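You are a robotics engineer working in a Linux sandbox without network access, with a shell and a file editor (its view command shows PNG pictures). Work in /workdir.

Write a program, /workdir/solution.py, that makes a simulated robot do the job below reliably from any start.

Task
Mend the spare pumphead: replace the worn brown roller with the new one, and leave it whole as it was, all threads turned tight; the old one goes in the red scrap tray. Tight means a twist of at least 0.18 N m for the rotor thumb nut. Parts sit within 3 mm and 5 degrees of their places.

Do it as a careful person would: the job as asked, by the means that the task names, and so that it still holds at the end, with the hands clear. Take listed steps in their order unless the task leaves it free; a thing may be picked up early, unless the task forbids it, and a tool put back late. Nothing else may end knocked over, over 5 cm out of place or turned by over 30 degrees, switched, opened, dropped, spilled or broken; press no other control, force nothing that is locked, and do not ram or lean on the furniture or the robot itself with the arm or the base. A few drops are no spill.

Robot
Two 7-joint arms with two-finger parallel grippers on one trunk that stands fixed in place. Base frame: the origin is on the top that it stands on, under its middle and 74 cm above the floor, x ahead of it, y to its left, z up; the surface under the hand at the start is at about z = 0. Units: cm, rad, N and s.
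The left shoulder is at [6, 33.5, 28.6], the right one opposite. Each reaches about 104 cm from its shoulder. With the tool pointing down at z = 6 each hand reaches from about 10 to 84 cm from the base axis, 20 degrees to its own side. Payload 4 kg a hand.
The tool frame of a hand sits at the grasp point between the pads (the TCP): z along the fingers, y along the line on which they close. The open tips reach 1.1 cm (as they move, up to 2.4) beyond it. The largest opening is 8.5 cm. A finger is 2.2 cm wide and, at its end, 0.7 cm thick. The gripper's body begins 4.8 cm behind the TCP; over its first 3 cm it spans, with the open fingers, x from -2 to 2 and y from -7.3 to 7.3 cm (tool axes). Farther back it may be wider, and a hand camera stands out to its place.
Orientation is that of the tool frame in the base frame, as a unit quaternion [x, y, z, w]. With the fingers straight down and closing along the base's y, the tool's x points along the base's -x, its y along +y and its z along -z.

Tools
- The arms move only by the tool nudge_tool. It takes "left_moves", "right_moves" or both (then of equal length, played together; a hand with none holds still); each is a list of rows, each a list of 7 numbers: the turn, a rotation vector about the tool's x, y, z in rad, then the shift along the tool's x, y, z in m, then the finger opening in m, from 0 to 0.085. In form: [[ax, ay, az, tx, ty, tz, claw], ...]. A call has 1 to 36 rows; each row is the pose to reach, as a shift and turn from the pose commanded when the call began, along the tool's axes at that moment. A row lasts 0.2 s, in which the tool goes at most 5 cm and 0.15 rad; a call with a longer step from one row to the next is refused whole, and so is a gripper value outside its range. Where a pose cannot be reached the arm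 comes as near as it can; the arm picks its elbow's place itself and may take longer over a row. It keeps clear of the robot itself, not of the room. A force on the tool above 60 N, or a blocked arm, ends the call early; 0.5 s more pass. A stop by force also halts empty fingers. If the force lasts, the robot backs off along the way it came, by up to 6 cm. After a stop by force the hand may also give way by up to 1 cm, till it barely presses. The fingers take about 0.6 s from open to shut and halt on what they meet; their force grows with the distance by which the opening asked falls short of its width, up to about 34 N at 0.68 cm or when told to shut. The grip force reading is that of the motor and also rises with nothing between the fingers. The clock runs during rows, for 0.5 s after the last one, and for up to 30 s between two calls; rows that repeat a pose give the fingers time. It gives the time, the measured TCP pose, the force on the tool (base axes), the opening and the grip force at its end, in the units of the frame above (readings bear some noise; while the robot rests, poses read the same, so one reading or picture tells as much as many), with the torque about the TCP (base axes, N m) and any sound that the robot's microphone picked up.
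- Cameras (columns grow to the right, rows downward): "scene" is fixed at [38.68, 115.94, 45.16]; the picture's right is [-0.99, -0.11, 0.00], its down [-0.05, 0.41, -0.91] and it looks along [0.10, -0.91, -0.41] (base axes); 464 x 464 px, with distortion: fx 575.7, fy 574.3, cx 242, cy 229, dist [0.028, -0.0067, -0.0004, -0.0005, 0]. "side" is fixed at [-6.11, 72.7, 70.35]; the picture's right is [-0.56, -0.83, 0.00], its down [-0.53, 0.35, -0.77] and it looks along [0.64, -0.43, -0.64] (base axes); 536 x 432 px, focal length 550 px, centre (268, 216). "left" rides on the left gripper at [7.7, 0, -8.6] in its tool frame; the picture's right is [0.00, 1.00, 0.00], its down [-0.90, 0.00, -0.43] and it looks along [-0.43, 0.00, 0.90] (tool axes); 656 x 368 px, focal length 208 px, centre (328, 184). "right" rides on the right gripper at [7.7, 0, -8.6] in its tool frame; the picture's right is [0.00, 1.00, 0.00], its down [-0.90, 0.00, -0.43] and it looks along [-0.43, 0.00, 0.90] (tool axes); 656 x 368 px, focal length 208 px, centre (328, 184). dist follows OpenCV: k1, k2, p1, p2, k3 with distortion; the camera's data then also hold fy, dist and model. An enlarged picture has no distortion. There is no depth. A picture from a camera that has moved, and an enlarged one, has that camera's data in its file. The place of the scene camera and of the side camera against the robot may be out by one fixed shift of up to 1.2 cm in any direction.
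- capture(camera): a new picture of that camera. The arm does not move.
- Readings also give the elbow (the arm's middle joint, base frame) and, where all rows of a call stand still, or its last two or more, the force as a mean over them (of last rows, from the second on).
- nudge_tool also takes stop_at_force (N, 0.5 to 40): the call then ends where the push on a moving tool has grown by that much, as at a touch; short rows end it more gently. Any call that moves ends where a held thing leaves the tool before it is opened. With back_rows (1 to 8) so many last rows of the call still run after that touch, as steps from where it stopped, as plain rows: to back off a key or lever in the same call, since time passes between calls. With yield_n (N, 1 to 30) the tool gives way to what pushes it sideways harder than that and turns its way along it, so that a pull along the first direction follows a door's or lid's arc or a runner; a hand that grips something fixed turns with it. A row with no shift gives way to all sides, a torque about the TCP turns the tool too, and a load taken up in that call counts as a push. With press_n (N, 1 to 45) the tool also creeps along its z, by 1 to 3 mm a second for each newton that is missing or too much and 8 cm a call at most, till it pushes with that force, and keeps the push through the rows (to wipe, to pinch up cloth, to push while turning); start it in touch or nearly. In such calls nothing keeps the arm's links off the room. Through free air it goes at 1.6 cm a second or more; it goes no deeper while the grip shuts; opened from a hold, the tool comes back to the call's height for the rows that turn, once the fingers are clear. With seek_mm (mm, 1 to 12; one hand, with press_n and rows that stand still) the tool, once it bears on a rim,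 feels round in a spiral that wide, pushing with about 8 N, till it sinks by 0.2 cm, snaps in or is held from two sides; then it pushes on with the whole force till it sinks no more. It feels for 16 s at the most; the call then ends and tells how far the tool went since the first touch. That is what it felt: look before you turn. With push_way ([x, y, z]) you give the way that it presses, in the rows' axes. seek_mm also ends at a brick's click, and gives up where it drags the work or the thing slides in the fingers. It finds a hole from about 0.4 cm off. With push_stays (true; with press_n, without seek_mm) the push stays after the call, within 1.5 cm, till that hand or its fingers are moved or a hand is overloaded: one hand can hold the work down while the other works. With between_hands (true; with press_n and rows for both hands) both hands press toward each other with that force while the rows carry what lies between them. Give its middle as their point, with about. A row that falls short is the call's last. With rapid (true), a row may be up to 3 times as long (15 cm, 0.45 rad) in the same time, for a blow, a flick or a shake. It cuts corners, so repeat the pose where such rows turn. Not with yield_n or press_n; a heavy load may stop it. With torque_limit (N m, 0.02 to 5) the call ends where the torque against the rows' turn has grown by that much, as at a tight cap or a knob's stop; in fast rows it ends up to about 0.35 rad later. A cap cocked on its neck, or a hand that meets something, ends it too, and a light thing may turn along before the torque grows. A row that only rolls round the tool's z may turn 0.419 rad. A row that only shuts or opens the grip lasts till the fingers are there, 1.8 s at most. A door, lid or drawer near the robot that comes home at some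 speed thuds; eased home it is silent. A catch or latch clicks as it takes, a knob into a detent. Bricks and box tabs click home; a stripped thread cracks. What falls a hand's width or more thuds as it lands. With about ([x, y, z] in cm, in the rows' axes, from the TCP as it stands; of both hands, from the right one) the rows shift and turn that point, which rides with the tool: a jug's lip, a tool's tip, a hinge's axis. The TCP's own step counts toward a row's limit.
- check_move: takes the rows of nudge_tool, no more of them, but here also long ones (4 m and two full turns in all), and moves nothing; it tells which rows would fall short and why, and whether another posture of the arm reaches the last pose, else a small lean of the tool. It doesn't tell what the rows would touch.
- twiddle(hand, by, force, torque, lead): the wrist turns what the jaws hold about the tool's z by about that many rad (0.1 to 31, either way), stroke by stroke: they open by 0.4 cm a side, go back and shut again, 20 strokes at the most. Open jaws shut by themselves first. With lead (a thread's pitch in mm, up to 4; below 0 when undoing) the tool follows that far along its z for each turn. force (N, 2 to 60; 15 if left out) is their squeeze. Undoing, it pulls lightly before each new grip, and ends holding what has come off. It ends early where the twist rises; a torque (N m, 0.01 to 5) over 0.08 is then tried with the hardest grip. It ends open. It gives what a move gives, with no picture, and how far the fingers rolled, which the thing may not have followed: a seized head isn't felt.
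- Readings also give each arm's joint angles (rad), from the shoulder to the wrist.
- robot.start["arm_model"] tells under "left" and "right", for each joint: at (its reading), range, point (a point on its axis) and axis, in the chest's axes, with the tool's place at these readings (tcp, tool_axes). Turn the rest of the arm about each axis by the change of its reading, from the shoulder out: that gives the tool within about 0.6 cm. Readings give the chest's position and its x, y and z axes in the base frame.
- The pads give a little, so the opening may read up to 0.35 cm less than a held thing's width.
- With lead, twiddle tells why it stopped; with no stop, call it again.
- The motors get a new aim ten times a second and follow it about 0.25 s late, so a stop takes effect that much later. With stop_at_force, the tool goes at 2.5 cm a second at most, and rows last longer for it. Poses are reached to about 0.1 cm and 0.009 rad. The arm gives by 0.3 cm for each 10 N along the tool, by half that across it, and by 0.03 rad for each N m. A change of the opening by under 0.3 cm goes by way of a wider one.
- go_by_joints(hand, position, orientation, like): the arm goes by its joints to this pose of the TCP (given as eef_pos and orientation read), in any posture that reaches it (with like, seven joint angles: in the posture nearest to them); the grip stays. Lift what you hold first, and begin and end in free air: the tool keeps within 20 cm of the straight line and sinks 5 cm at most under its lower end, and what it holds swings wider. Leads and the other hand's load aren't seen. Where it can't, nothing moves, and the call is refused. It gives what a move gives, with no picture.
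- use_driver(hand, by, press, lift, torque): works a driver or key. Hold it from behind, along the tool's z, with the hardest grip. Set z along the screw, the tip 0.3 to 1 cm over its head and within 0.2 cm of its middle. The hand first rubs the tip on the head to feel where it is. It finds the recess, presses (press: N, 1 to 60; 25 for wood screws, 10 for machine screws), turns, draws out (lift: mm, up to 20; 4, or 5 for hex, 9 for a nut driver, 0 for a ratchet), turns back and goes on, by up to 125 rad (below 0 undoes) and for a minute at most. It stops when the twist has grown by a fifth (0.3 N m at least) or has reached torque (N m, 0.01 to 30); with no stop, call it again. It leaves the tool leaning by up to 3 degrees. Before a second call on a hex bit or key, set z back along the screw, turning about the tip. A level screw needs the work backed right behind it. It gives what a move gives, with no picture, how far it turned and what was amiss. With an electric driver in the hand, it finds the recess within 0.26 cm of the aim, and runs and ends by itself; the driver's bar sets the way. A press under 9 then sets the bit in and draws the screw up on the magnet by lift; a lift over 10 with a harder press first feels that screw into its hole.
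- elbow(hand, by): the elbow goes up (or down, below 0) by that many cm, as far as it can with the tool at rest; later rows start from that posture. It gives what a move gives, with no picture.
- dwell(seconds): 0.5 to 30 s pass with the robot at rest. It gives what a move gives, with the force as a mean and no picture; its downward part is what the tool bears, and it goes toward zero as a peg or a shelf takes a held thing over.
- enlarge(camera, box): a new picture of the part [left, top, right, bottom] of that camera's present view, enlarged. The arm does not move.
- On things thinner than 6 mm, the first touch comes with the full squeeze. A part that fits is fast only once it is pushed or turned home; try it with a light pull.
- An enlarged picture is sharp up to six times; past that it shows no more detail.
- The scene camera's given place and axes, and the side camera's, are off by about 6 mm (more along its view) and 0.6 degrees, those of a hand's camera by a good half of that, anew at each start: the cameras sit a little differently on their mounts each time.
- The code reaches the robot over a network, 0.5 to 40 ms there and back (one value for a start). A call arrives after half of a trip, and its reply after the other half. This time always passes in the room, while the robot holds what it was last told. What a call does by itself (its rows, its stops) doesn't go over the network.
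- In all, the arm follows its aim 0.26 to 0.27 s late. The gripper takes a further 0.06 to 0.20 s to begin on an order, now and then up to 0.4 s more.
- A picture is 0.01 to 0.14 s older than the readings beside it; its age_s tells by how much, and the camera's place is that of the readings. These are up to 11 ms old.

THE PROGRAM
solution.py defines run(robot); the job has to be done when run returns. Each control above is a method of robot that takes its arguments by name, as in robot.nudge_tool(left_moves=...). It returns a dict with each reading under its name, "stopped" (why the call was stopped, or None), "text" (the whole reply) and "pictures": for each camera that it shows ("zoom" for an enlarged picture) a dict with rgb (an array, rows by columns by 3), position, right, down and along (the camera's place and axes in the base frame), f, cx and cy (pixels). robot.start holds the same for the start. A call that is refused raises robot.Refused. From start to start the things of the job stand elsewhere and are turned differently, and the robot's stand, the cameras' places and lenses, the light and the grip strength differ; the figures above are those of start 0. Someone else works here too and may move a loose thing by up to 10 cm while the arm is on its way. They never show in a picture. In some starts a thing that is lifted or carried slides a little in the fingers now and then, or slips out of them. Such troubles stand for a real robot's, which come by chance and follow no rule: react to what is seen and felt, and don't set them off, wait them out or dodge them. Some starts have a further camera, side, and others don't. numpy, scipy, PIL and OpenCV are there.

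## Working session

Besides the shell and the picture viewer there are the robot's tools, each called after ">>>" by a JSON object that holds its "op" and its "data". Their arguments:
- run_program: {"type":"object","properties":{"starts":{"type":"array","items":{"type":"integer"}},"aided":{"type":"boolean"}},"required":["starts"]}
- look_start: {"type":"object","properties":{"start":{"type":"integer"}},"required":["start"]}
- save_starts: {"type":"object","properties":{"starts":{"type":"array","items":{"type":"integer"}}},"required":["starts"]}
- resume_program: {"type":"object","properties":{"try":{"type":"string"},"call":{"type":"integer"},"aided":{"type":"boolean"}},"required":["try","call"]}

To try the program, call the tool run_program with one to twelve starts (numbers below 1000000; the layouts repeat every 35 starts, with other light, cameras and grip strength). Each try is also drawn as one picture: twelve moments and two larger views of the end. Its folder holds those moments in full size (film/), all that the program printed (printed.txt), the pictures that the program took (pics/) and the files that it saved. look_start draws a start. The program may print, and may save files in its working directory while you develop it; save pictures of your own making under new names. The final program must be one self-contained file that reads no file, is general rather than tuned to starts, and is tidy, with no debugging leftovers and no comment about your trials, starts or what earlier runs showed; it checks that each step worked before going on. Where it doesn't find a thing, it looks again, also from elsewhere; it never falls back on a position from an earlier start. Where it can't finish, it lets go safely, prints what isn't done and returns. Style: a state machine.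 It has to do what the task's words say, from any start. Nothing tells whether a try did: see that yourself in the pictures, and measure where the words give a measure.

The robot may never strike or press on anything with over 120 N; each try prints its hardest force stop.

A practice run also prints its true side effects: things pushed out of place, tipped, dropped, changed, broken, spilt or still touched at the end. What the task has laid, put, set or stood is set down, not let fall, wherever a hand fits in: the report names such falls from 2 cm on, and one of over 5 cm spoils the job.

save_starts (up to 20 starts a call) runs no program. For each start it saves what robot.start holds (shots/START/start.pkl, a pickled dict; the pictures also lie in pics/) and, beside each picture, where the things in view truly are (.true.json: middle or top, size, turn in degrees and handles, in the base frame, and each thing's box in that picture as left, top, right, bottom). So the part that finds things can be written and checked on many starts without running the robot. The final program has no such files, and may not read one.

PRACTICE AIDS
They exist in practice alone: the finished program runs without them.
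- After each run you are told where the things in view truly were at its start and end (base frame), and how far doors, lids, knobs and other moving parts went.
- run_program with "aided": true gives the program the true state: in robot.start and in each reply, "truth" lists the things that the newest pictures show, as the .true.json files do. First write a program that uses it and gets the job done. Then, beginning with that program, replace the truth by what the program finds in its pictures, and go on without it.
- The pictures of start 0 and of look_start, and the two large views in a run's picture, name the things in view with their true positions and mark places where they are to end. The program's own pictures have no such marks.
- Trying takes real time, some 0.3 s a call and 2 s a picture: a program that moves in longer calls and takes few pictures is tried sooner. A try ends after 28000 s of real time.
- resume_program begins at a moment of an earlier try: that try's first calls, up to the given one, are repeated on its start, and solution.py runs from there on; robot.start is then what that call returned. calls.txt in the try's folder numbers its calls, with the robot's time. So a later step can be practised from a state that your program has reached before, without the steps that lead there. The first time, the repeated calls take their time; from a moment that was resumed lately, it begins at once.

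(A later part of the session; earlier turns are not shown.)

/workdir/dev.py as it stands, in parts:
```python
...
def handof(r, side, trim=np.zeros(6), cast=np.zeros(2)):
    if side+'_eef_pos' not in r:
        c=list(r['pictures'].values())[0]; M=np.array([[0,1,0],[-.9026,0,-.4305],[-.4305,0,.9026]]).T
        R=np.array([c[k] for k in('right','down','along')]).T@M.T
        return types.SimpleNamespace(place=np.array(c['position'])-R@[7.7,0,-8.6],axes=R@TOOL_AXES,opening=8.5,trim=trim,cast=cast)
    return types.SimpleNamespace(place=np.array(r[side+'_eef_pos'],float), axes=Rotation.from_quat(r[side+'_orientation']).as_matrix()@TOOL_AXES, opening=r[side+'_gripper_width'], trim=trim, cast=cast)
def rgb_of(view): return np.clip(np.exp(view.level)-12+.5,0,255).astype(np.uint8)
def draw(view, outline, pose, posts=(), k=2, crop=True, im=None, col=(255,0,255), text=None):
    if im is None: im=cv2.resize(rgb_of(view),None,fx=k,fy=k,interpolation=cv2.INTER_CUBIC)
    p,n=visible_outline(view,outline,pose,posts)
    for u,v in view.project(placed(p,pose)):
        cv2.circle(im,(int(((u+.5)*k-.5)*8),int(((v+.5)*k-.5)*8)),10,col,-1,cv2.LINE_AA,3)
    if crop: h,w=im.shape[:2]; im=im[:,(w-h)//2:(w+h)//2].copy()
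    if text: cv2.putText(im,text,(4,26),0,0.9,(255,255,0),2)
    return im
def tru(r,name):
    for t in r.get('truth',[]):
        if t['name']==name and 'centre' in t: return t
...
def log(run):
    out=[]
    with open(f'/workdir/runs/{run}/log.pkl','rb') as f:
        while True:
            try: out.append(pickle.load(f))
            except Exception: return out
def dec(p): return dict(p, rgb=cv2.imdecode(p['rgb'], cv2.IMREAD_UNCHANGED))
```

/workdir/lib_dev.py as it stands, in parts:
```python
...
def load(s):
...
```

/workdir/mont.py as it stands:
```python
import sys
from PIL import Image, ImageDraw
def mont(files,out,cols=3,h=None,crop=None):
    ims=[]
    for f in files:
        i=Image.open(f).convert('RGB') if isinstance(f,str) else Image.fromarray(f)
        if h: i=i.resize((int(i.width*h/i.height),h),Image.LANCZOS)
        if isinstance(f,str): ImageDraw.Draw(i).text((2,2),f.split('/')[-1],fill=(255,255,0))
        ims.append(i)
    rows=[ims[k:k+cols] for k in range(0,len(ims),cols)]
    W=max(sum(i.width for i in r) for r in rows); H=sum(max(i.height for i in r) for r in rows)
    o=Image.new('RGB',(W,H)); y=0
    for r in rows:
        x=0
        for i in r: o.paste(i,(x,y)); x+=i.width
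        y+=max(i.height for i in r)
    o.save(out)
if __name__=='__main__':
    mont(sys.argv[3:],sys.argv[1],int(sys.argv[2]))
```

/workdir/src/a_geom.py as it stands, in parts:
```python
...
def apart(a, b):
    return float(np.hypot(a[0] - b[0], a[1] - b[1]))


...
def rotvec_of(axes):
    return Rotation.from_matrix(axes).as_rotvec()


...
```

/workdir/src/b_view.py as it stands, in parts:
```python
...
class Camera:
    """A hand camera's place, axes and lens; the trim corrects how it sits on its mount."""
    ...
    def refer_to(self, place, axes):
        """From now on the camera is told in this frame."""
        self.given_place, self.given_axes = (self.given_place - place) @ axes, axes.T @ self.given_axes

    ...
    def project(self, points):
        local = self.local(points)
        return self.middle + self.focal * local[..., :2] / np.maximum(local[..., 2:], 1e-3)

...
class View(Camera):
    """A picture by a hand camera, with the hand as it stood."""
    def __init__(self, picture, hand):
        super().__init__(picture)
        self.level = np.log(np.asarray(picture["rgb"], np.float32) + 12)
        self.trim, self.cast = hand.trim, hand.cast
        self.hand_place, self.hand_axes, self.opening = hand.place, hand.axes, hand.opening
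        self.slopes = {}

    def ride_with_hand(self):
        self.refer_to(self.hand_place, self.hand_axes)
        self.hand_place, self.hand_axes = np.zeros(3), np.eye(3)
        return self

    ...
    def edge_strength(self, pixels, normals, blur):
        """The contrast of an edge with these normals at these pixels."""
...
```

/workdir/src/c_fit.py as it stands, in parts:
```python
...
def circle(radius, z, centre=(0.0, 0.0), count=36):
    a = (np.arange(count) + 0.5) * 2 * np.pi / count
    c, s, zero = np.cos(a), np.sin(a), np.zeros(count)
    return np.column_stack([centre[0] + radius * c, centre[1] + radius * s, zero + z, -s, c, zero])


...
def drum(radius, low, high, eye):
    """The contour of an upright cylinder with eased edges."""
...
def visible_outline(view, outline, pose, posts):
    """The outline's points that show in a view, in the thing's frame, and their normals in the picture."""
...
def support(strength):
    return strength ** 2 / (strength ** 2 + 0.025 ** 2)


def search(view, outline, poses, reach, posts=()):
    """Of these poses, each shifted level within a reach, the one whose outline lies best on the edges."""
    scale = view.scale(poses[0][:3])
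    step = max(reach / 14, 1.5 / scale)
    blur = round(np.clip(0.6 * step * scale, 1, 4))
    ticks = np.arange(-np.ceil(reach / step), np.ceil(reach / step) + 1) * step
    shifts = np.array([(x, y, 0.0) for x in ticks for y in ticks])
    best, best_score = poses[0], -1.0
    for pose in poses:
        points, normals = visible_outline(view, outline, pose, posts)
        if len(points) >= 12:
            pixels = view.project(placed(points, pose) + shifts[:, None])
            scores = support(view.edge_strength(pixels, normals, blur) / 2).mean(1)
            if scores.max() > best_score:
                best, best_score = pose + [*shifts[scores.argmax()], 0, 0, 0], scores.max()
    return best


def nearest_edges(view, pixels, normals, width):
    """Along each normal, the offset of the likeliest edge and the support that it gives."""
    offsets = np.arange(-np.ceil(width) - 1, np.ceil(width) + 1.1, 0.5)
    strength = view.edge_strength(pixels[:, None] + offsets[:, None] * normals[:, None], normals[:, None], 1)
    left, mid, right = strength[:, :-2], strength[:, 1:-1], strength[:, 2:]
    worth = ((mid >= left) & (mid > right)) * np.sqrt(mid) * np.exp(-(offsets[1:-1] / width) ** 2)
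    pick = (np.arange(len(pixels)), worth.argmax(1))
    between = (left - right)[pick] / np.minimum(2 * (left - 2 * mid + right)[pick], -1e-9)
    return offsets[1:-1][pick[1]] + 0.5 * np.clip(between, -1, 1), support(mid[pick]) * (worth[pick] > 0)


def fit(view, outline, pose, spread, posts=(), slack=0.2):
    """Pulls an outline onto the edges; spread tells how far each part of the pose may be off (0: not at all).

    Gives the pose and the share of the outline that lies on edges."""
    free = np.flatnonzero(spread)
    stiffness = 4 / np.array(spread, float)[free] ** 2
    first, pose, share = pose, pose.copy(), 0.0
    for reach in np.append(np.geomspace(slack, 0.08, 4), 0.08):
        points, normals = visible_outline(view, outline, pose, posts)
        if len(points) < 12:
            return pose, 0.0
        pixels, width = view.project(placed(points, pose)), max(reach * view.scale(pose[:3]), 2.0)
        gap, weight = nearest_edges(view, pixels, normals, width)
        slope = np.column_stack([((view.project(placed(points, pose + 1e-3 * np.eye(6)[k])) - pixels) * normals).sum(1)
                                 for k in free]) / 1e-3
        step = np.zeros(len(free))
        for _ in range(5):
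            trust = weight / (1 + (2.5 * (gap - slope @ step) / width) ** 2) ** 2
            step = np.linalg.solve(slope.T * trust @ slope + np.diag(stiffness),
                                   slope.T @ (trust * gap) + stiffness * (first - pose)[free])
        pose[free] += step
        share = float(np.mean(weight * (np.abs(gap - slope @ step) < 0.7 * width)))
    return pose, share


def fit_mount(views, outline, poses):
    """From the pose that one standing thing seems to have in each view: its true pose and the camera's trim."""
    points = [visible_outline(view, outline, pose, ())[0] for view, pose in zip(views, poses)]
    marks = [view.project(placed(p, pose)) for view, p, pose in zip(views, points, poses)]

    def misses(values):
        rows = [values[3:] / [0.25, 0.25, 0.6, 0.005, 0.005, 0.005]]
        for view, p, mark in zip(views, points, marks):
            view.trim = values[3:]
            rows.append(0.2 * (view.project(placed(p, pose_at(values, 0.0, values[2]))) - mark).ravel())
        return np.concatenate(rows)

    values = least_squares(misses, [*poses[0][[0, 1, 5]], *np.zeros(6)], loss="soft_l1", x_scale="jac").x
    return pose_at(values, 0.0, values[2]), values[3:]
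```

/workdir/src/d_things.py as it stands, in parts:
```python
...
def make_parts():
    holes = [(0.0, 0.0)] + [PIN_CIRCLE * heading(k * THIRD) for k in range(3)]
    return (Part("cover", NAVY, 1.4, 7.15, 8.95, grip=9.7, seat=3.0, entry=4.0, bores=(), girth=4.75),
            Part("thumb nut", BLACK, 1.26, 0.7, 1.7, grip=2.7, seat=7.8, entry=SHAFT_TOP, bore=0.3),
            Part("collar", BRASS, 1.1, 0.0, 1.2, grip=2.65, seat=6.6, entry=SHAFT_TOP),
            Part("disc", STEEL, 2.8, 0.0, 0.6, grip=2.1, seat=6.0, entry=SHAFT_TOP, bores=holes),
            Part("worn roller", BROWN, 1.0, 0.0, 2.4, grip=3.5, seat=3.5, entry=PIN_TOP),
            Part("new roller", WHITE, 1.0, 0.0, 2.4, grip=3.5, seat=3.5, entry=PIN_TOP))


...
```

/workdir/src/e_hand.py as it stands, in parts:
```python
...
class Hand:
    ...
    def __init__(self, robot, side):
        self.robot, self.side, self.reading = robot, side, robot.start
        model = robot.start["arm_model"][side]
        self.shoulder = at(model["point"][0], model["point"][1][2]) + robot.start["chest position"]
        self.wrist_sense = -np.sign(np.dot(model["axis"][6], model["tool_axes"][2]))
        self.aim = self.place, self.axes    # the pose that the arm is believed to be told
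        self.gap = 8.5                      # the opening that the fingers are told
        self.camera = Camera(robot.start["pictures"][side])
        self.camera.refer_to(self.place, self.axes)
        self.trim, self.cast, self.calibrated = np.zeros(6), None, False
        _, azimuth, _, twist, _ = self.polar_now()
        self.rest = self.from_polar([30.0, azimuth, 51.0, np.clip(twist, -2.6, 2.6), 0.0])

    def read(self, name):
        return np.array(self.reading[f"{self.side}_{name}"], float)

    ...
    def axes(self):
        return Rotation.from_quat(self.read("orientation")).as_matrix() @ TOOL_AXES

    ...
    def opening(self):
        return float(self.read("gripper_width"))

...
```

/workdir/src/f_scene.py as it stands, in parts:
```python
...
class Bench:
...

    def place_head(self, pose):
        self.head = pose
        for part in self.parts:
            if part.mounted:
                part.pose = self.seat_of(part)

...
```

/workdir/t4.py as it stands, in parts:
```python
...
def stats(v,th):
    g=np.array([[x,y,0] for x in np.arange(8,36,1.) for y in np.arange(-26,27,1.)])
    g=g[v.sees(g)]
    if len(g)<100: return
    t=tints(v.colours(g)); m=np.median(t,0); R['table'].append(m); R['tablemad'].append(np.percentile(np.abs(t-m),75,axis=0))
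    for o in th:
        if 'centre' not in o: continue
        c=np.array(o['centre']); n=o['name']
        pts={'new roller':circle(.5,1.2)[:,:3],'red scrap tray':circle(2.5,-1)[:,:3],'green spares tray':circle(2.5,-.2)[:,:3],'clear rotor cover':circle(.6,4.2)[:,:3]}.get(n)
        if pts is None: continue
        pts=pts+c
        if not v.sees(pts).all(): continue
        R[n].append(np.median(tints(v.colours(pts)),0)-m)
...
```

View /workdir/view/a.png

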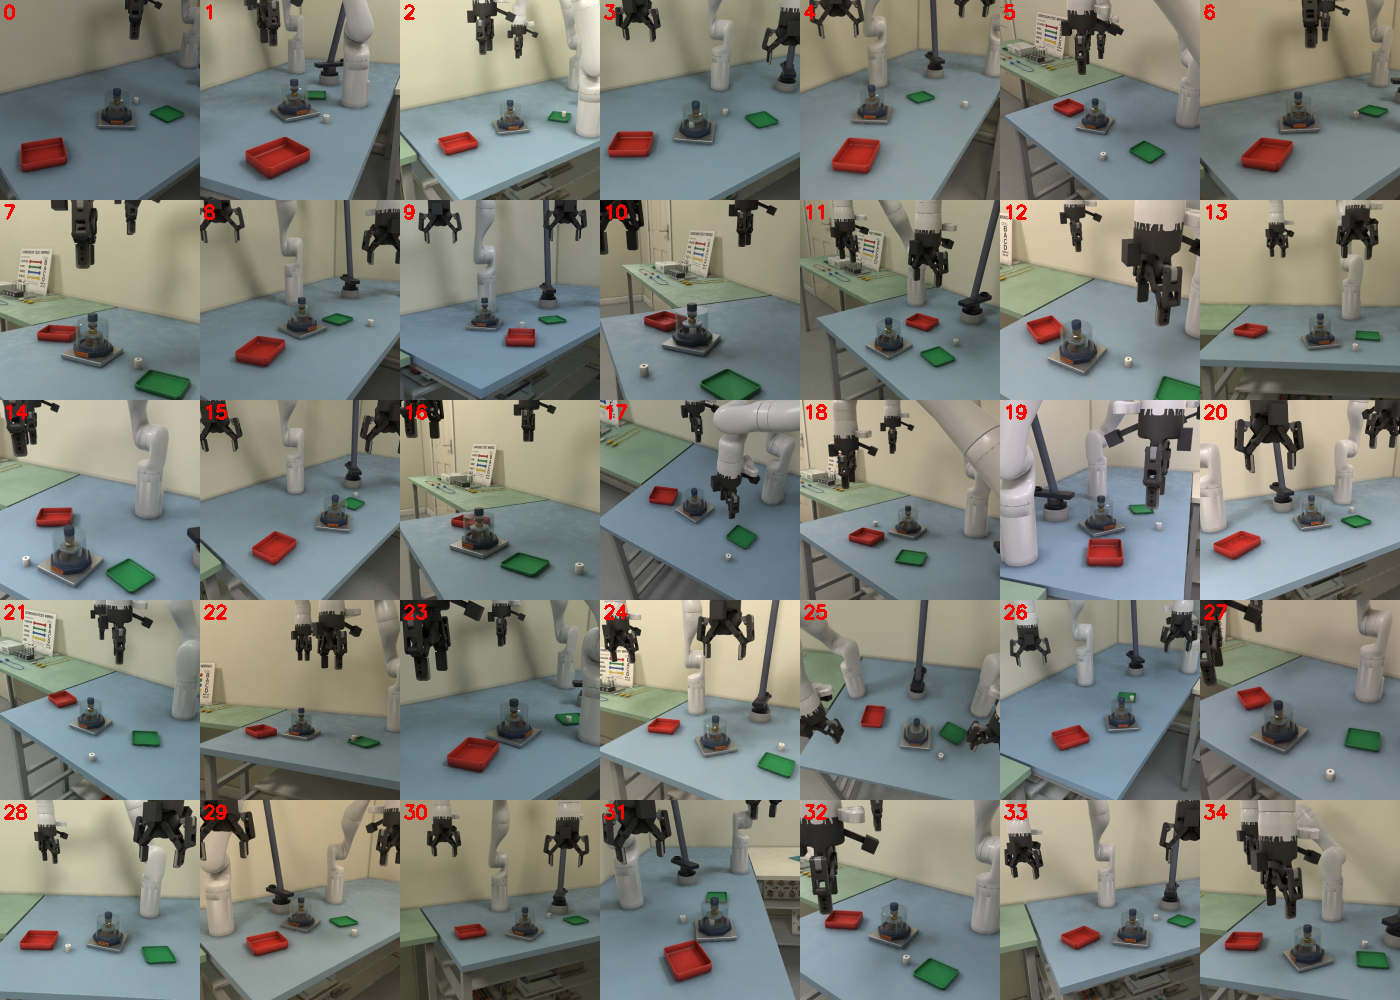

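```bash
cd /workdir && cat > t8.py <<'EOF'
from dev import *
import json, collections
def moves(run):
    L=log(run); last={}; out=[]; hands={}
    for i,(n,k,r) in enumerate(L):
        for s in('left','right'):
            if s+'_eef_pos' in r: hands[s]=r[s+'_eef_pos']; now=r['time']
        for key in r:
            if 'sound' in key or 'hear' in key or 'micro' in key: out.append(f'{i} {key}={r[key]}')
        for t in r.get('truth') or []:
            if 'centre' in t and t['name'] in('spare pumphead','red scrap tray','green spares tray','new roller'):
                p=np.array(t['centre'])
                if t['name'] in last and np.linalg.norm(p-last[t['name']])>0.6 and min(apart(p,h) for h in hands.values())>3: out.append(f"{i} {now} {t['name']} {last[t['name']]}->{p}")
                last[t['name']]=p
    return out
if __name__=='__main__':
    import os
    for d in sorted(glob.glob('runs/'+sys.argv[1]+'*')): print(d[5:],moves(d[5:]))
EOF
python t8.py 01[23] | cut -c1-420
cat > t7.py <<'EOF'
from dev import *
import json
for s in range(35):
    T={}
    for f in glob.glob(f'shots/{s}/pics/*.true.json'):
        j=json.load(open(f)); j=j if isinstance(j,list) else j.get('things',j)
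        for t in j:
            if 'centre' in t: T[t['name']]=t['centre']
    print(s,*[f"{n[:3]} {apart(T[n],(6,33)):.0f}/{apart(T[n],(6,-33)):.0f}" for n in('spare pumphead','red scrap tray','new roller') if n in T],end=' | ' if s%3<2 else '\n')
EOF
python t7.py
```

```text
012_start0 ['38 heard=pop']
012_start20 ['37 heard=pop']
012_start23 ['38 heard=pop']
012_start5 ['36 heard=pop', '86 heard=thud', '448 heard=snap']
013_start1 ['41 heard=pop', '286 heard=snap']
013_start10 ['38 heard=pop', '144 343.1 new roller [54.  -3.5  1.2]->[47.7  0.1  1.2]', '272 heard=snap']
013_start15 ['38 heard=pop']
013_start2 ['44 heard=pop', '285 heard=snap']
013_start20 ['38 heard=pop']
013_start23 ['37 heard=pop', '286 heard=snap']
013_start3 ['36 heard=pop', '270 heard=snap']
013_start4 ['39 heard=pop']
013_start6 ['37 heard=pop', '139 342.5 new roller [25.  22.   1.2]->[29.6 18.1  1.2]', '140 343.3 new roller [29.6 18.1  1.2]->[32.2 15.9  1.2]', '182 heard=thud', '307 heard=snap']
013_start7 ['39 heard=pop', '274 heard=snap', '279 heard=pop', '288 heard=snap']
013_start8 ['40 heard=pop']
013_start9 ['39 heard=pop']
0 spa 37/79 red 62/109 new 32/62 | 1 spa 25/72 red 49/103 new 22/80 | 2 spa 31/72 red 51/97 new 18/51
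3 spa 80/43 red 102/59 new 66/29 | 4 spa 81/35 red 100/61 new 51/47 | 5 spa 74/39 red 92/54 new 52/44
6 spa 40/75 red 50/98 new 22/58 | 7 spa 79/40 red 99/56 new 66/29 | 8 spa 78/38 red 99/57 new 57/46
9 spa 71/27 red 70/48 new 59/34 | 10 spa 72/45 red 90/59 new 60/56 | 11 spa 53/49 red 46/27 new 27/48
12 spa 75/43 red 93/53 new 62/32 | 13 spa 63/40 red 94/54 new 49/44 | 14 spa 52/41 red 77/35 new 62/49
15 spa 61/38 red 89/52 new 36/33 | 16 spa 70/44 red 93/55 new 48/24 | 17 spa 76/37 red 93/51 new 47/42
18 spa 73/29 red 75/47 new 86/45 | 19 spa 40/32 red 61/24 new 47/49 | 20 spa 34/39 red 65/21 new 16/61
21 spa 71/41 red 98/57 new 52/50 | 22 spa 87/45 red 102/63 new 64/30 | 23 spa 25/70 red 37/87 new 13/55
24 spa 50/36 red 73/25 new 27/50 | 25 spa 36/43 red 53/21 new 34/57 | 26 spa 78/49 red 101/58 new 58/34
27 spa 57/41 red 82/44 new 35/47 | 28 spa 68/33 red 93/54 new 80/48 | 29 spa 40/32 red 63/23 new 46/52
30 spa 53/40 red 77/40 new 37/30 | 31 spa 66/40 red 84/46 new 64/27 | 32 spa 73/33 red 91/52 new 58/36
33 spa 55/40 red 74/41 new 39/31 | 34 spa 51/38 red 76/44 new 38/30 | 
```

```bash
cd /workdir && cat > t7.py <<'EOF'
from dev import *
for run,side,rng in (('013_start1','left',[39,40,41,284,285,286,287]),('013_start10','right',range(270,274)),('013_start8','right',range(254,259)),('013_start15','right',range(262,267)),('013_start7','right',range(272,292))):
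    L=log(run); print(run)
    for i in rng:
        n,k,r=L[i]
        if side+'_eef_pos' in r: print(i,{a:b for a,b in k.items() if 'moves' not in a and a!='push_way'},r['time'],r[side+'_eef_pos'],r[side+'_ft_force'],r.get('heard'),(r['stopped'] or '')[:70],[(a,b) for a,b in r.items() if 'touch' in a or 'sank' in a or 'went' in a or 'mean' in a])
print(L[275][2]['text'][-330:])
EOF
python t7.py | cut -c1-330
```

```text
013_start1
39 {'stop_at_force': 6} 38.6 [30.35, 34.23, 12.79] [0.3, -0.2, -0.3] None  []
40 {} 39.7 [30.35, 34.18, 12.82] [-0.2, -2.4, 0.8] None  [('left_mean force', [0.09, -1.54, 0.42]), ('right_mean force', [0.02, -0.24, -0.32])]
41 {'stop_at_force': 15} 41.3 [30.43, 34.22, 14.79] [0.2, -0.5, -1.1] pop  []
284 {} 664.8 [30.62, 34.08, 14.3] [-1.1, -0.2, -1.4] None  []
285 {} 665.6 [30.61, 34.07, 14.19] [-0.1, -0.6, -0.5] None  []
286 {'stop_at_force': 3} 668.9 [30.53, 34.05, 12.72] [1.8, -1.7, -2.7] snap stopped in row 14 (left hand): the force on the tool changed by as muc []
287 {} 670.1 [30.51, 34.07, 12.79] [-0.1, -0.4, 0.0] None  [('left_mean force', [0.56, -0.48, -0.87]), ('right_mean force', [0.04, -0.03, 0.08])]
013_start10
270 {} 641.6 [50.11, -23.33, 14.09] [0.6, -0.3, -0.5] None  []
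271 {} 642.3 [50.09, -23.23, 14.16] [0.4, -0.3, -0.7] None  []
272 {'stop_at_force': 3} 645.7 [50.15, -23.28, 12.67] [1.9, -2.3, -3.3] snap stopped in row 14 (right hand): the force on the tool changed by as mu []
273 {} 647.0 [50.09, -23.18, 12.78] [-0.3, -0.5, -0.5] None  [('left_mean force', [-0.02, -0.12, -0.21]), ('right_mean force', [0.4, -0.18, -0.65])]
013_start8
254 {'stop_at_force': 4} 638.3 [44.13, -35.09, 14.17] [0.0, -0.2, -1.5] None  []
255 {} 639.1 [44.13, -35.08, 14.16] [0.7, -0.1, -0.7] None  []
256 {} 639.8 [44.13, -35.08, 14.17] [0.4, -0.3, -1.1] None  []
257 {} 640.5 [44.13, -35.07, 14.25] [1.1, -0.8, -1.3] None  []
258 {'stop_at_force': 3} 643.9 [44.2, -35.04, 12.84] [0.8, -0.3, 0.5] None stopped in row 14 (right hand): the force on the tool changed by as mu []
013_start15
263 {} 659.6 [40.51, -17.0, 16.66] [1.0, 1.0, 0.2] None  []
264 {'stop_at_force': 4} 661.4 [40.46, -17.03, 14.0] [0.0, 0.4, -0.5] None  []
265 {} 662.2 [40.48, -17.11, 14.12] [0.4, -0.6, -0.5] None  []
266 {'stop_at_force': 3} 665.4 [40.6, -17.12, 12.7] [0.2, -0.3, 0.6] None stopped in row 14 (right hand): the force on the tool changed by as mu []
013_start7
272 {} 640.7 [46.23, -34.81, 14.16] [0.3, -0.7, -1.6] None  []
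273 {'stop_at_force': 3} 642.0 [46.27, -34.8, 14.11] [0.0, 0.8, 1.3] None stopped in row 4 (right hand): the force on the tool changed by as muc []
274 {'press_n': 8, 'seek_mm': 3} 645.9 [46.39, -35.18, 13.14] [0.8, -1.0, -0.1] snap stopped in row 4 (right hand): it sank and bears again, or is held fro [('left_mean force', [-0.04, 0.13, -0.14]), ('right_mean force', [0.09, 0.33, 4.83]), ('the right tool went since the first touch', [0.1, -0.44, -0.95])]
275 {'press_n': 8, 'seek_mm': 3} 656.0 [46.38, -35.16, 13.11] [0.0, -1.0, 0.2] None stopped in row 4 (right hand): it sank and bears again, or is held fro [('left_mean force', [0.0, 0.01, -0.01]), ('right_mean force', [0.34, 0.27, 6.61]), ('the right tool went since the first touch', [-0.02, 0.01, -0.03])]
276 {'press_n': 8, 'seek_mm': 5} 673.2 [46.38, -35.14, 13.04] [-5.2, 4.8, 9.1] None  [('left_mean force', [-0.02, 0.05, -0.07]), ('right_mean force', [-0.19, -0.89, 6.77]), ('the right tool went since the first touch', [0.01, 0.02, -0.08])]
277 {'press_n': 8, 'seek_mm': 5} 689.9 [46.42, -35.12, 12.96] [-6.8, -2.9, 5.3] None  [('left_mean force', [-0.07, 0.04, 0.05]), ('right_mean force', [-0.89, 0.04, 6.9]), ('the right tool went since the first touch', [0.03, 0.04, -0.06])]
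278 {} 690.8 [46.43, -35.12, 12.96] [-6.8, -2.6, 6.0] None  [('left_mean force', [-0.13, 0.24, 0.09]), ('right_mean force', [-6.8, -2.73, 5.69])]
279 {'stop_at_force': 20} 695.0 [46.71, -34.97, 21.54] [-0.2, 0.1, -1.1] pop  []
281 {} 695.7 [46.52, -34.64, 21.56] [0.1, -0.3, -0.4] None  []
284 {} 696.9 [46.47, -34.92, 16.49] [0.1, 0.6, -0.4] None  []
285 {'stop_at_force': 4} 698.4 [46.55, -34.84, 14.25] [0.0, 0.6, -1.6] None  []
286 {} 699.1 [46.55, -34.76, 14.25] [-1.1, 0.1, -0.9] None  []
287 {} 699.9 [46.41, -34.92, 14.18] [0.2, -0.3, -0.3] None  []
288 {'stop_at_force': 3} 702.7 [46.4, -35.14, 12.96] [0.7, -3.7, -1.1] snap stopped in row 12 (right hand): the force on the tool changed by as mu []
289 {'press_n': 8, 'seek_mm': 3} 719.8 [46.36, -35.13, 12.91] [4.6, -8.3, 6.2] None  [('left_mean force', [0.04, 0.0, -0.01]), ('right_mean force', [0.67, -1.01, 6.51]), ('the right tool went since the first touch', [-0.04, -0.01, -0.08])]
290 {'press_n': 8, 'seek_mm': 3} 736.5 [46.36, -35.14, 12.86] [-0.8, -1.9, 7.6] None  [('left_mean force', [-0.01, -0.05, 0.04]), ('right_mean force', [-0.57, -0.12, 6.74]), ('the right tool went since the first touch', [0.0, -0.01, -0.06])]
291 {} 738.1 [46.36, -35.13, 12.83] [0.5, 0.4, 0.0] None  [('left_mean force', [-0.45, -0.09, 0.13]), ('right_mean force', [0.13, -0.22, 0.08])]
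n about the tool's z of: [2.967, -5.411]
the right tool went since the first touch: [-0.02, 0.01, -0.03]
chest position: [0.01, 0.01, 28.59]
chest axes: [[1.0, 0.0, 0.0], [0.0, 1.0, 0.0], [0.0, 0.0, 1.0]]
stopped in row 4 (right hand): it sank and bears again, or is held from two sides; the commanded pose is now the measured one
```

```bash
cd /workdir && cat > t9.py <<'EOF'
from dev import *
import re
NAMES={'cover':'clear rotor cover','thumb nut':'rotor thumb nut','collar':'brass collar','disc':'rotor disc','worn roller':'worn brown roller','new roller':'new roller'}
def holds(run):
    """(call index, part name, side, believed hold, view, true middle in hand frame, true tilt)"""
    L=log(run); notes=open(f'runs/{run}/notes.txt').read().splitlines(); out=[]; trim={}
    st=L[0][2]; mounts={}
    for side in('left','right'):
        c=Camera(dec(st['pictures'][side])); h=handof(st,side); c.refer_to(h.place,h.axes); mounts[side]=c
    for l in notes:
        m=re.match(r'\s*(\d+)\s+\S+ == (\w+) (.*) (left|right)',l)
        if m: part,side=m[3],m[4]
        if 'place_head' in l: T=eval(l[l.index('[['):])[0]
        if ' hold ' in l:
            i=int(l.split()[0])-1; r=L[i][2]; side=L[i][1]['camera']
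            prev=[x[2] for x in L[:i] if 'left_eef_pos' in x[2]][-1]
            p=dec(r['pictures']['zoom']); c=Camera(p); ax=c.given_axes@mounts[side].given_axes.T; pl=c.given_place-ax@mounts[side].given_place
            t=tru(r,NAMES[part])
            if t: out.append((i,part,side,np.array(l[l.index('[')+1:l.index(']')].split(),float),(p,pl,ax,prev[side+'_gripper_width'],np.array(T)),(np.array(t['centre'])-pl)@ax,t['tilt'],pl-prev[side+'_eef_pos']))
    return out
if __name__=='__main__':
    D=[];H=[]
    for d in sorted(glob.glob('runs/013*')):
        for h in holds(d[5:]):
            i,part,side,hold,_,mid,tilt,drift=h; H.append((d[5:],)+h)
            half={'cover':4.55,'thumb nut':.85,'collar':.6,'disc':.3}.get(part,1.2); grip={'cover':9.7,'thumb nut':2.7,'collar':2.65,'disc':2.1}.get(part,3.5)
            foot=mid-[0,0,half]; D.append([*(hold[:3]-foot),*drift,foot[1]])
            if tilt>1 or abs(foot[2]+grip)>0.25 or abs(foot[0])>0.3: print(d[5:],i,part,'true foot',foot.round(2),'tilt',tilt,'believed',hold[:5])
    D=np.array(D); print(len(D),D.mean(0),D.std(0)); pickle.dump(H,open('/tmp/holds.pkl','wb'))
EOF
python t9.py
```

```text
013_start15 180 disc true foot [ 0.31  0.16 -2.09] tilt 0 believed [ 0.06 -0.02 -2.07  0.01 -0.  ]
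013_start15 229 thumb nut true foot [ 0.21 -0.05 -2.74] tilt 3 believed [-0.04  0.08 -2.53 -0.   -0.01]
013_start2 158 new roller true foot [ 0.41 -0.01 -3.49] tilt 0 believed [ 0.27 -0.38 -3.29 -0.01  0.03]
013_start2 245 thumb nut true foot [ 0.1  -0.07 -2.7 ] tilt 2 believed [ 0.07  0.03 -2.74 -0.   -0.  ]
013_start2 280 cover true foot [ 0.31  0.01 -9.68] tilt 0 believed [-0.06 -0.1  -9.67 -0.01  0.  ]
013_start23 153 new roller true foot [ 0.41  0.09 -3.54] tilt 0 believed [ 0.13 -0.44 -3.66  0.    0.02]
013_start23 247 thumb nut true foot [ 0.04  0.07 -2.68] tilt 2 believed [ 0.02 -0.04 -2.69  0.   -0.  ]
013_start3 176 disc true foot [ 0.07  0.12 -2.49] tilt 0 believed [-0.01 -0.11 -2.44  0.   -0.01]
013_start7 93 collar true foot [-0.44 -0.08 -2.62] tilt 0 believed [-0.18 -0.08 -2.58 -0.   -0.  ]
013_start7 186 disc true foot [-0.35 -0.09 -2.12] tilt 0 believed [-0.12 -0.04 -2.12  0.   -0.01]
013_start7 210 collar true foot [-0.35 -0.11 -2.7 ] tilt 0 believed [-0.03  0.   -2.7  -0.    0.  ]
013_start7 234 thumb nut true foot [-0.2   0.03 -2.23] tilt 1 believed [-0.03 -0.12 -2.23 -0.   -0.02]
013_start7 268 cover true foot [  0.25  -0.16 -10.15] tilt 0 believed [-0.27 -0.01 -9.66 -0.   -0.  ]
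013_start8 175 disc true foot [-0.32 -0.21 -2.07] tilt 0 believed [-0.14  0.04 -2.05  0.   -0.  ]
013_start9 74 thumb nut true foot [-0.16 -0.15 -2.4 ] tilt 0 believed [ 0.13 -0.01 -2.38  0.   -0.02]
103 [-0.039  0.018  0.008  0.018 -0.021  0.008 -0.023] [0.169 0.18  0.078 0.103 0.101 0.033 0.103]
```

```bash
cd /workdir && cat > t7.py <<'EOF'
from dev import *
M=[]
for s in range(35):
    st=pickle.load(open(f'shots/{s}/start.pkl','rb'))
    for side in('left','right'):
        c=Camera(st['pictures'][side]); h=handof(st,side); c.refer_to(h.place,h.axes); M.append([*c.given_place,*rotvec_of(c.given_axes),c.focal])
M=np.array(M); print(M.mean(0),M.std(0))
L=log('013_start1'); print([k for k in L[3][2]],L[3][0])
for i in range(36,62):
    n,k,r=L[i]
    if 'left_eef_pos' in r: print(i,n,r['time'],r['left_eef_pos'])
    for p in r.get('pictures',{}).values(): print(i,n,handof({'pictures':{0:p}},'left').place,p.get('age_s'))
EOF
python t7.py
```

```text
[ -7.682  -0.006   8.545   1.975   1.975   0.447 208.2  ] [0.063 0.063 0.038 0.002 0.001 0.001 0.   ]
['stopped', 'text', 'taken', 'truth', 'pictures'] capture
36 nudge_tool 34.9 [30.37, 34.19, 15.71]
37 nudge_tool 35.6 [30.39, 34.19, 15.73]
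38 nudge_tool 36.4 [30.47, 34.16, 15.72]
39 nudge_tool 38.6 [30.35, 34.23, 12.79]
40 nudge_tool 39.7 [30.35, 34.18, 12.82]
41 nudge_tool 41.3 [30.43, 34.22, 14.79]
43 nudge_tool 43.8 [50.18, 29.85, 21.84]
44 enlarge [50.075 29.901 21.764] 0.05
45 nudge_tool 45.2 [50.38, 30.01, 12.87]
46 nudge_tool 46.8 [50.45, 30.04, 10.57]
47 nudge_tool 49.2 [50.52, 30.0, 9.79]
48 nudge_tool 50.4 [50.52, 30.0, 9.78]
49 nudge_tool 52.8 [50.44, 30.07, 13.76]
50 enlarge [50.372 30.075 13.698] 0.037
51 nudge_tool 55.3 [30.34, 34.11, 16.11]
52 enlarge [30.266 34.086 16.028] 0.051
54 nudge_tool 56.1 [30.5, 34.16, 15.98]
55 nudge_tool 57.1 [30.45, 34.23, 13.51]
56 nudge_tool 59.3 [30.38, 34.28, 10.53]
57 nudge_tool 62.0 [30.54, 34.27, 10.56]
58 nudge_tool 62.8 [30.49, 34.18, 10.57]
59 twiddle 125.6 [30.54, 34.26, 10.79]
60 nudge_tool 130.6 [30.55, 34.25, 10.86]
61 nudge_tool 135.1 [30.46, 34.17, 10.75]
```

```bash
cd /workdir && mkdir -p old/v1 && cp src/*.py old/v1/ && cat > src/a_geom.py <<'EOF'
"""Replaces the worn roller of the spare pumphead.

Lengths are in cm and angles in rad, in the base frame unless said otherwise.
A pose is [x, y, z, tilt about x, tilt about y, yaw] of the middle of a thing's foot.
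A stance is [x, y, z, yaw, pitch] of a hand. The hand's frame sits at the TCP, with z toward
the wrist, y along the closing line and the camera on the side of -x.
"""
from collections import namedtuple
from functools import cached_property

import cv2
import numpy as np
from scipy.optimize import least_squares
from scipy.spatial.transform import Rotation


class Trouble(Exception):
    """Something did not go as it should; the step may be tried again."""


# ---------------------------------------------------------------- geometry

UP = np.array([0.0, 0.0, 1.0])
TOOL_AXES = np.diag([-1.0, 1.0, -1.0])      # the tool's axes in the hand's frame

# An upright prism that takes up room: round unless it has few sides, and hollow if it has a bore.
Post = namedtuple("Post", "x y radius low high sides yaw bore", defaults=(360, 0.0, -np.inf))


def wrap(angle, period=2 * np.pi):
    return (angle + period / 2) % period - period / 2


def heading(angle):
    return np.array([np.cos(angle), np.sin(angle)])


def bearing(v):
    return float(np.arctan2(v[1], v[0]))


def at(xy, z):
    return np.array([xy[0], xy[1], z], float)


def apart(a, b):
    return float(np.hypot(a[0] - b[0], a[1] - b[1]))


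def turn(rotvec):
    return Rotation.from_rotvec(rotvec).as_matrix()


def rotvec_of(axes):
    return Rotation.from_matrix(axes).as_rotvec()


def pose_at(xy, z=0.0, yaw=0.0):
    return np.array([xy[0], xy[1], z, 0.0, 0.0, yaw])


def axes_of(pose):
    return turn([pose[3], pose[4], 0.0]) @ turn(pose[5] * UP)


def pose_from(place, axes):
    x, y, z = axes[:, 2]
    tilt = np.arctan2(np.hypot(x, y), z) * heading(bearing((-y, x)))
    return np.array([*place, *tilt, bearing((turn([*tilt, 0.0]).T @ axes)[:, 0])])


def tilt_of(pose):
    return float(np.hypot(pose[3], pose[4]))


def placed(points, pose):
    return points @ axes_of(pose).T + pose[:3]


def hand_axes(yaw, pitch):
    return turn(yaw * UP) @ turn([0.0, pitch, 0.0])


def tip_reach(opening):
    """How far the finger tips stand beyond the TCP at an opening."""
    return np.sqrt(5.715 ** 2 - (opening / 2 - 0.55) ** 2) - 3.255


def outside(points, post):
    """How far points lie outside a post, seen from above."""
    dx, dy = points[..., 0] - post.x, points[..., 1] - post.y
    radius = np.hypot(dx, dy)
    if post.sides < 12:
        radius = radius * np.cos(wrap(np.arctan2(dy, dx) - post.yaw, 2 * np.pi / post.sides))
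    return np.maximum(radius - post.radius, post.bore - radius)


def rise_over(points, posts, margin=0.0):
    """How far a set of points has to rise to be clear of the table and of the posts under it."""
    ground = np.zeros(points.shape[:-1])
    for post in posts:
        ground = np.maximum(ground, post.high * (outside(points, post) < margin))
    return (ground - points[..., 2]).max(-1)


def in_sight(points, eye, posts):
    """Which points none of the posts hides from the eye."""
    seen = np.ones(points.shape[:-1], bool)
    ray = eye - points + 1e-9
    for post in posts:
        ends = [np.clip((z - points[..., 2]) / ray[..., 2], 0, 1) for z in (post.low, post.high)]
        off = points[..., :2] - (post.x, post.y)
        nearest = np.clip(-(off * ray[..., :2]).sum(-1) / (ray[..., :2] ** 2).sum(-1), *ends)
        seen &= (ends[1] <= ends[0]) | (outside(points + nearest[..., None] * ray, post) > 0)
    return seen


EOF
python - <<'EOF'
def sub(f,a,b,n=1):
    s=open(f).read(); assert s.count(a)>=1,(f,a); open(f,'w').write(s.replace(a,b) if n==0 else s.replace(a,b,n))
f='/workdir/src/b_view.py'
sub(f,"""        self.hand_place, self.hand_axes, self.opening = hand.place, hand.axes, hand.opening
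""","""        self.hand_axes, self.opening = hand.axes, hand.opening
        self.hand_place = self.given_place - hand.axes @ np.mean(hand.mounts, 0)
""")
f='/workdir/src/c_fit.py'
s=open(f).read()
a=s.index('def search('); b=s.index('def nearest_edges'); c=s.index('def fit('); d=s.index('def fit_mount')
s=s[:a]+'''def level_shifts(reach, step):
    ticks = np.arange(-np.ceil(reach / step), np.ceil(reach / step) + 1) * step
    return np.array([(x, y, 0.0) for x in ticks for y in ticks])


def search(views, outline, poses, reach, posts=(), rise=None):
    """Of these poses, each shifted level within a reach, the one whose outline lies best on the edges.

    With rise, a function of a pose and its shifts, each trial is also set to the height that it tells."""
    scale = views[0].scale(poses[0][:3])
    step = max(reach / 14, (3.5 if rise else 1.5) / scale)
    blur = round(np.clip(0.6 * step * scale, 1, 4))
    level = level_shifts(reach, step)
    best, best_score = poses[0], 0.0
    for pose in poses:
        shifts = level + rise(pose, level)[:, None] * UP if rise else level
        scores = np.zeros(len(shifts))
        for view in views:
            points, normals = visible_outline(view, outline, pose, posts)
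            if len(points) >= 12:
                pixels = view.project(placed(points, pose) + shifts[:, None])
                scores += support(view.edge_strength(pixels, normals, blur) / 2).mean(1)
        if scores.max() > best_score:
            best, best_score = pose + [*shifts[scores.argmax()], 0, 0, 0], scores.max()
    return best


'''+s[b:c]+'''def edge_misses(view, outline, pose, free, posts, reach):
    """A row for each visible point: how far its edge is off, the edge's support, and how the free parts
    of the pose move the point. Lengths are in units of the width of the strip that is searched."""
    points, normals = visible_outline(view, outline, pose, posts)
    if len(points) < 12:
        return np.zeros((0, 2 + len(free)))
    pixels, width = view.project(placed(points, pose)), max(reach * view.scale(pose[:3]), 2.0)
    gap, weight = nearest_edges(view, pixels, normals, width)
    slopes = [((view.project(placed(points, pose + 1e-3 * np.eye(6)[k])) - pixels) * normals).sum(1) for k in free]
    return np.column_stack([gap / width, weight, *(1e3 * slope / width for slope in slopes)])


def fit(views, outline, pose, spread, posts=(), slack=0.2):
    """Pulls an outline onto the edges; spread tells how far each part of the pose may be off (0: not at all).

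    Gives the pose and the share of the outline that lies on edges."""
    free = np.flatnonzero(spread)
    stiffness = 0.4 / np.array(spread, float)[free] ** 2
    first, pose, share = pose, pose.copy(), 0.0
    for reach in np.append(np.geomspace(slack, 0.08, 4), 0.08):
        rows = np.vstack([edge_misses(view, outline, pose, free, posts, reach) for view in views])
        if len(rows) == 0:
            return pose, 0.0
        gap, weight, slope = rows[:, 0], rows[:, 1], rows[:, 2:]
        step = np.zeros(len(free))
        for _ in range(5):
            trust = weight / (1 + (2.5 * (gap - slope @ step)) ** 2) ** 2
            step = np.linalg.solve(slope.T * trust @ slope + np.diag(stiffness),
                                   slope.T @ (trust * gap) + stiffness * (first - pose)[free])
        pose[free] += step
        share = float(np.mean(weight * (np.abs(gap - slope @ step) < 0.7)))
    return pose, share


'''+s[d:]
open(f,'w').write(s)
f='/workdir/dev.py'
sub(f,"opening=8.5,trim=trim,cast=cast)","opening=8.5,trim=trim,cast=cast,mounts=[[-7.68,0,8.55]])")
sub(f,"opening=r[side+'_gripper_width'], trim=trim, cast=cast)","opening=r[side+'_gripper_width'], trim=trim, cast=cast,mounts=[[-7.68,0,8.55]])")
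EOF
cat > t7.py <<'EOF'
from dev import *
H=pickle.load(open('/tmp/holds.pkl','rb')); ims=[]
def vw(h):
    p,pl,ax,w,T=h[5]; return View(p,types.SimpleNamespace(axes=ax,opening=w,trim=T,cast=np.zeros(2),mounts=[[-7.68,0,8.55]])).ride_with_hand()
knob=lambda eye: drum(1.4,7.15,8.95,eye)
C=[h for h in H if h[2]=='cover']
for h in C[:16:2]+C[1:9:2]:
    v=vw(h); o=lambda eye: np.vstack([knob(eye),circle(4.7,6.9),circle(4.4,0)])
    ims.append(draw(v,o,pose_at(h[6],h[6][2]-4.55),k=1,crop=False,text=f'{h[0][9:]} {h[1]}'))
mont(ims,'view/a.png',3,250)
EOF
python t7.py
```

```text
(no output)
```

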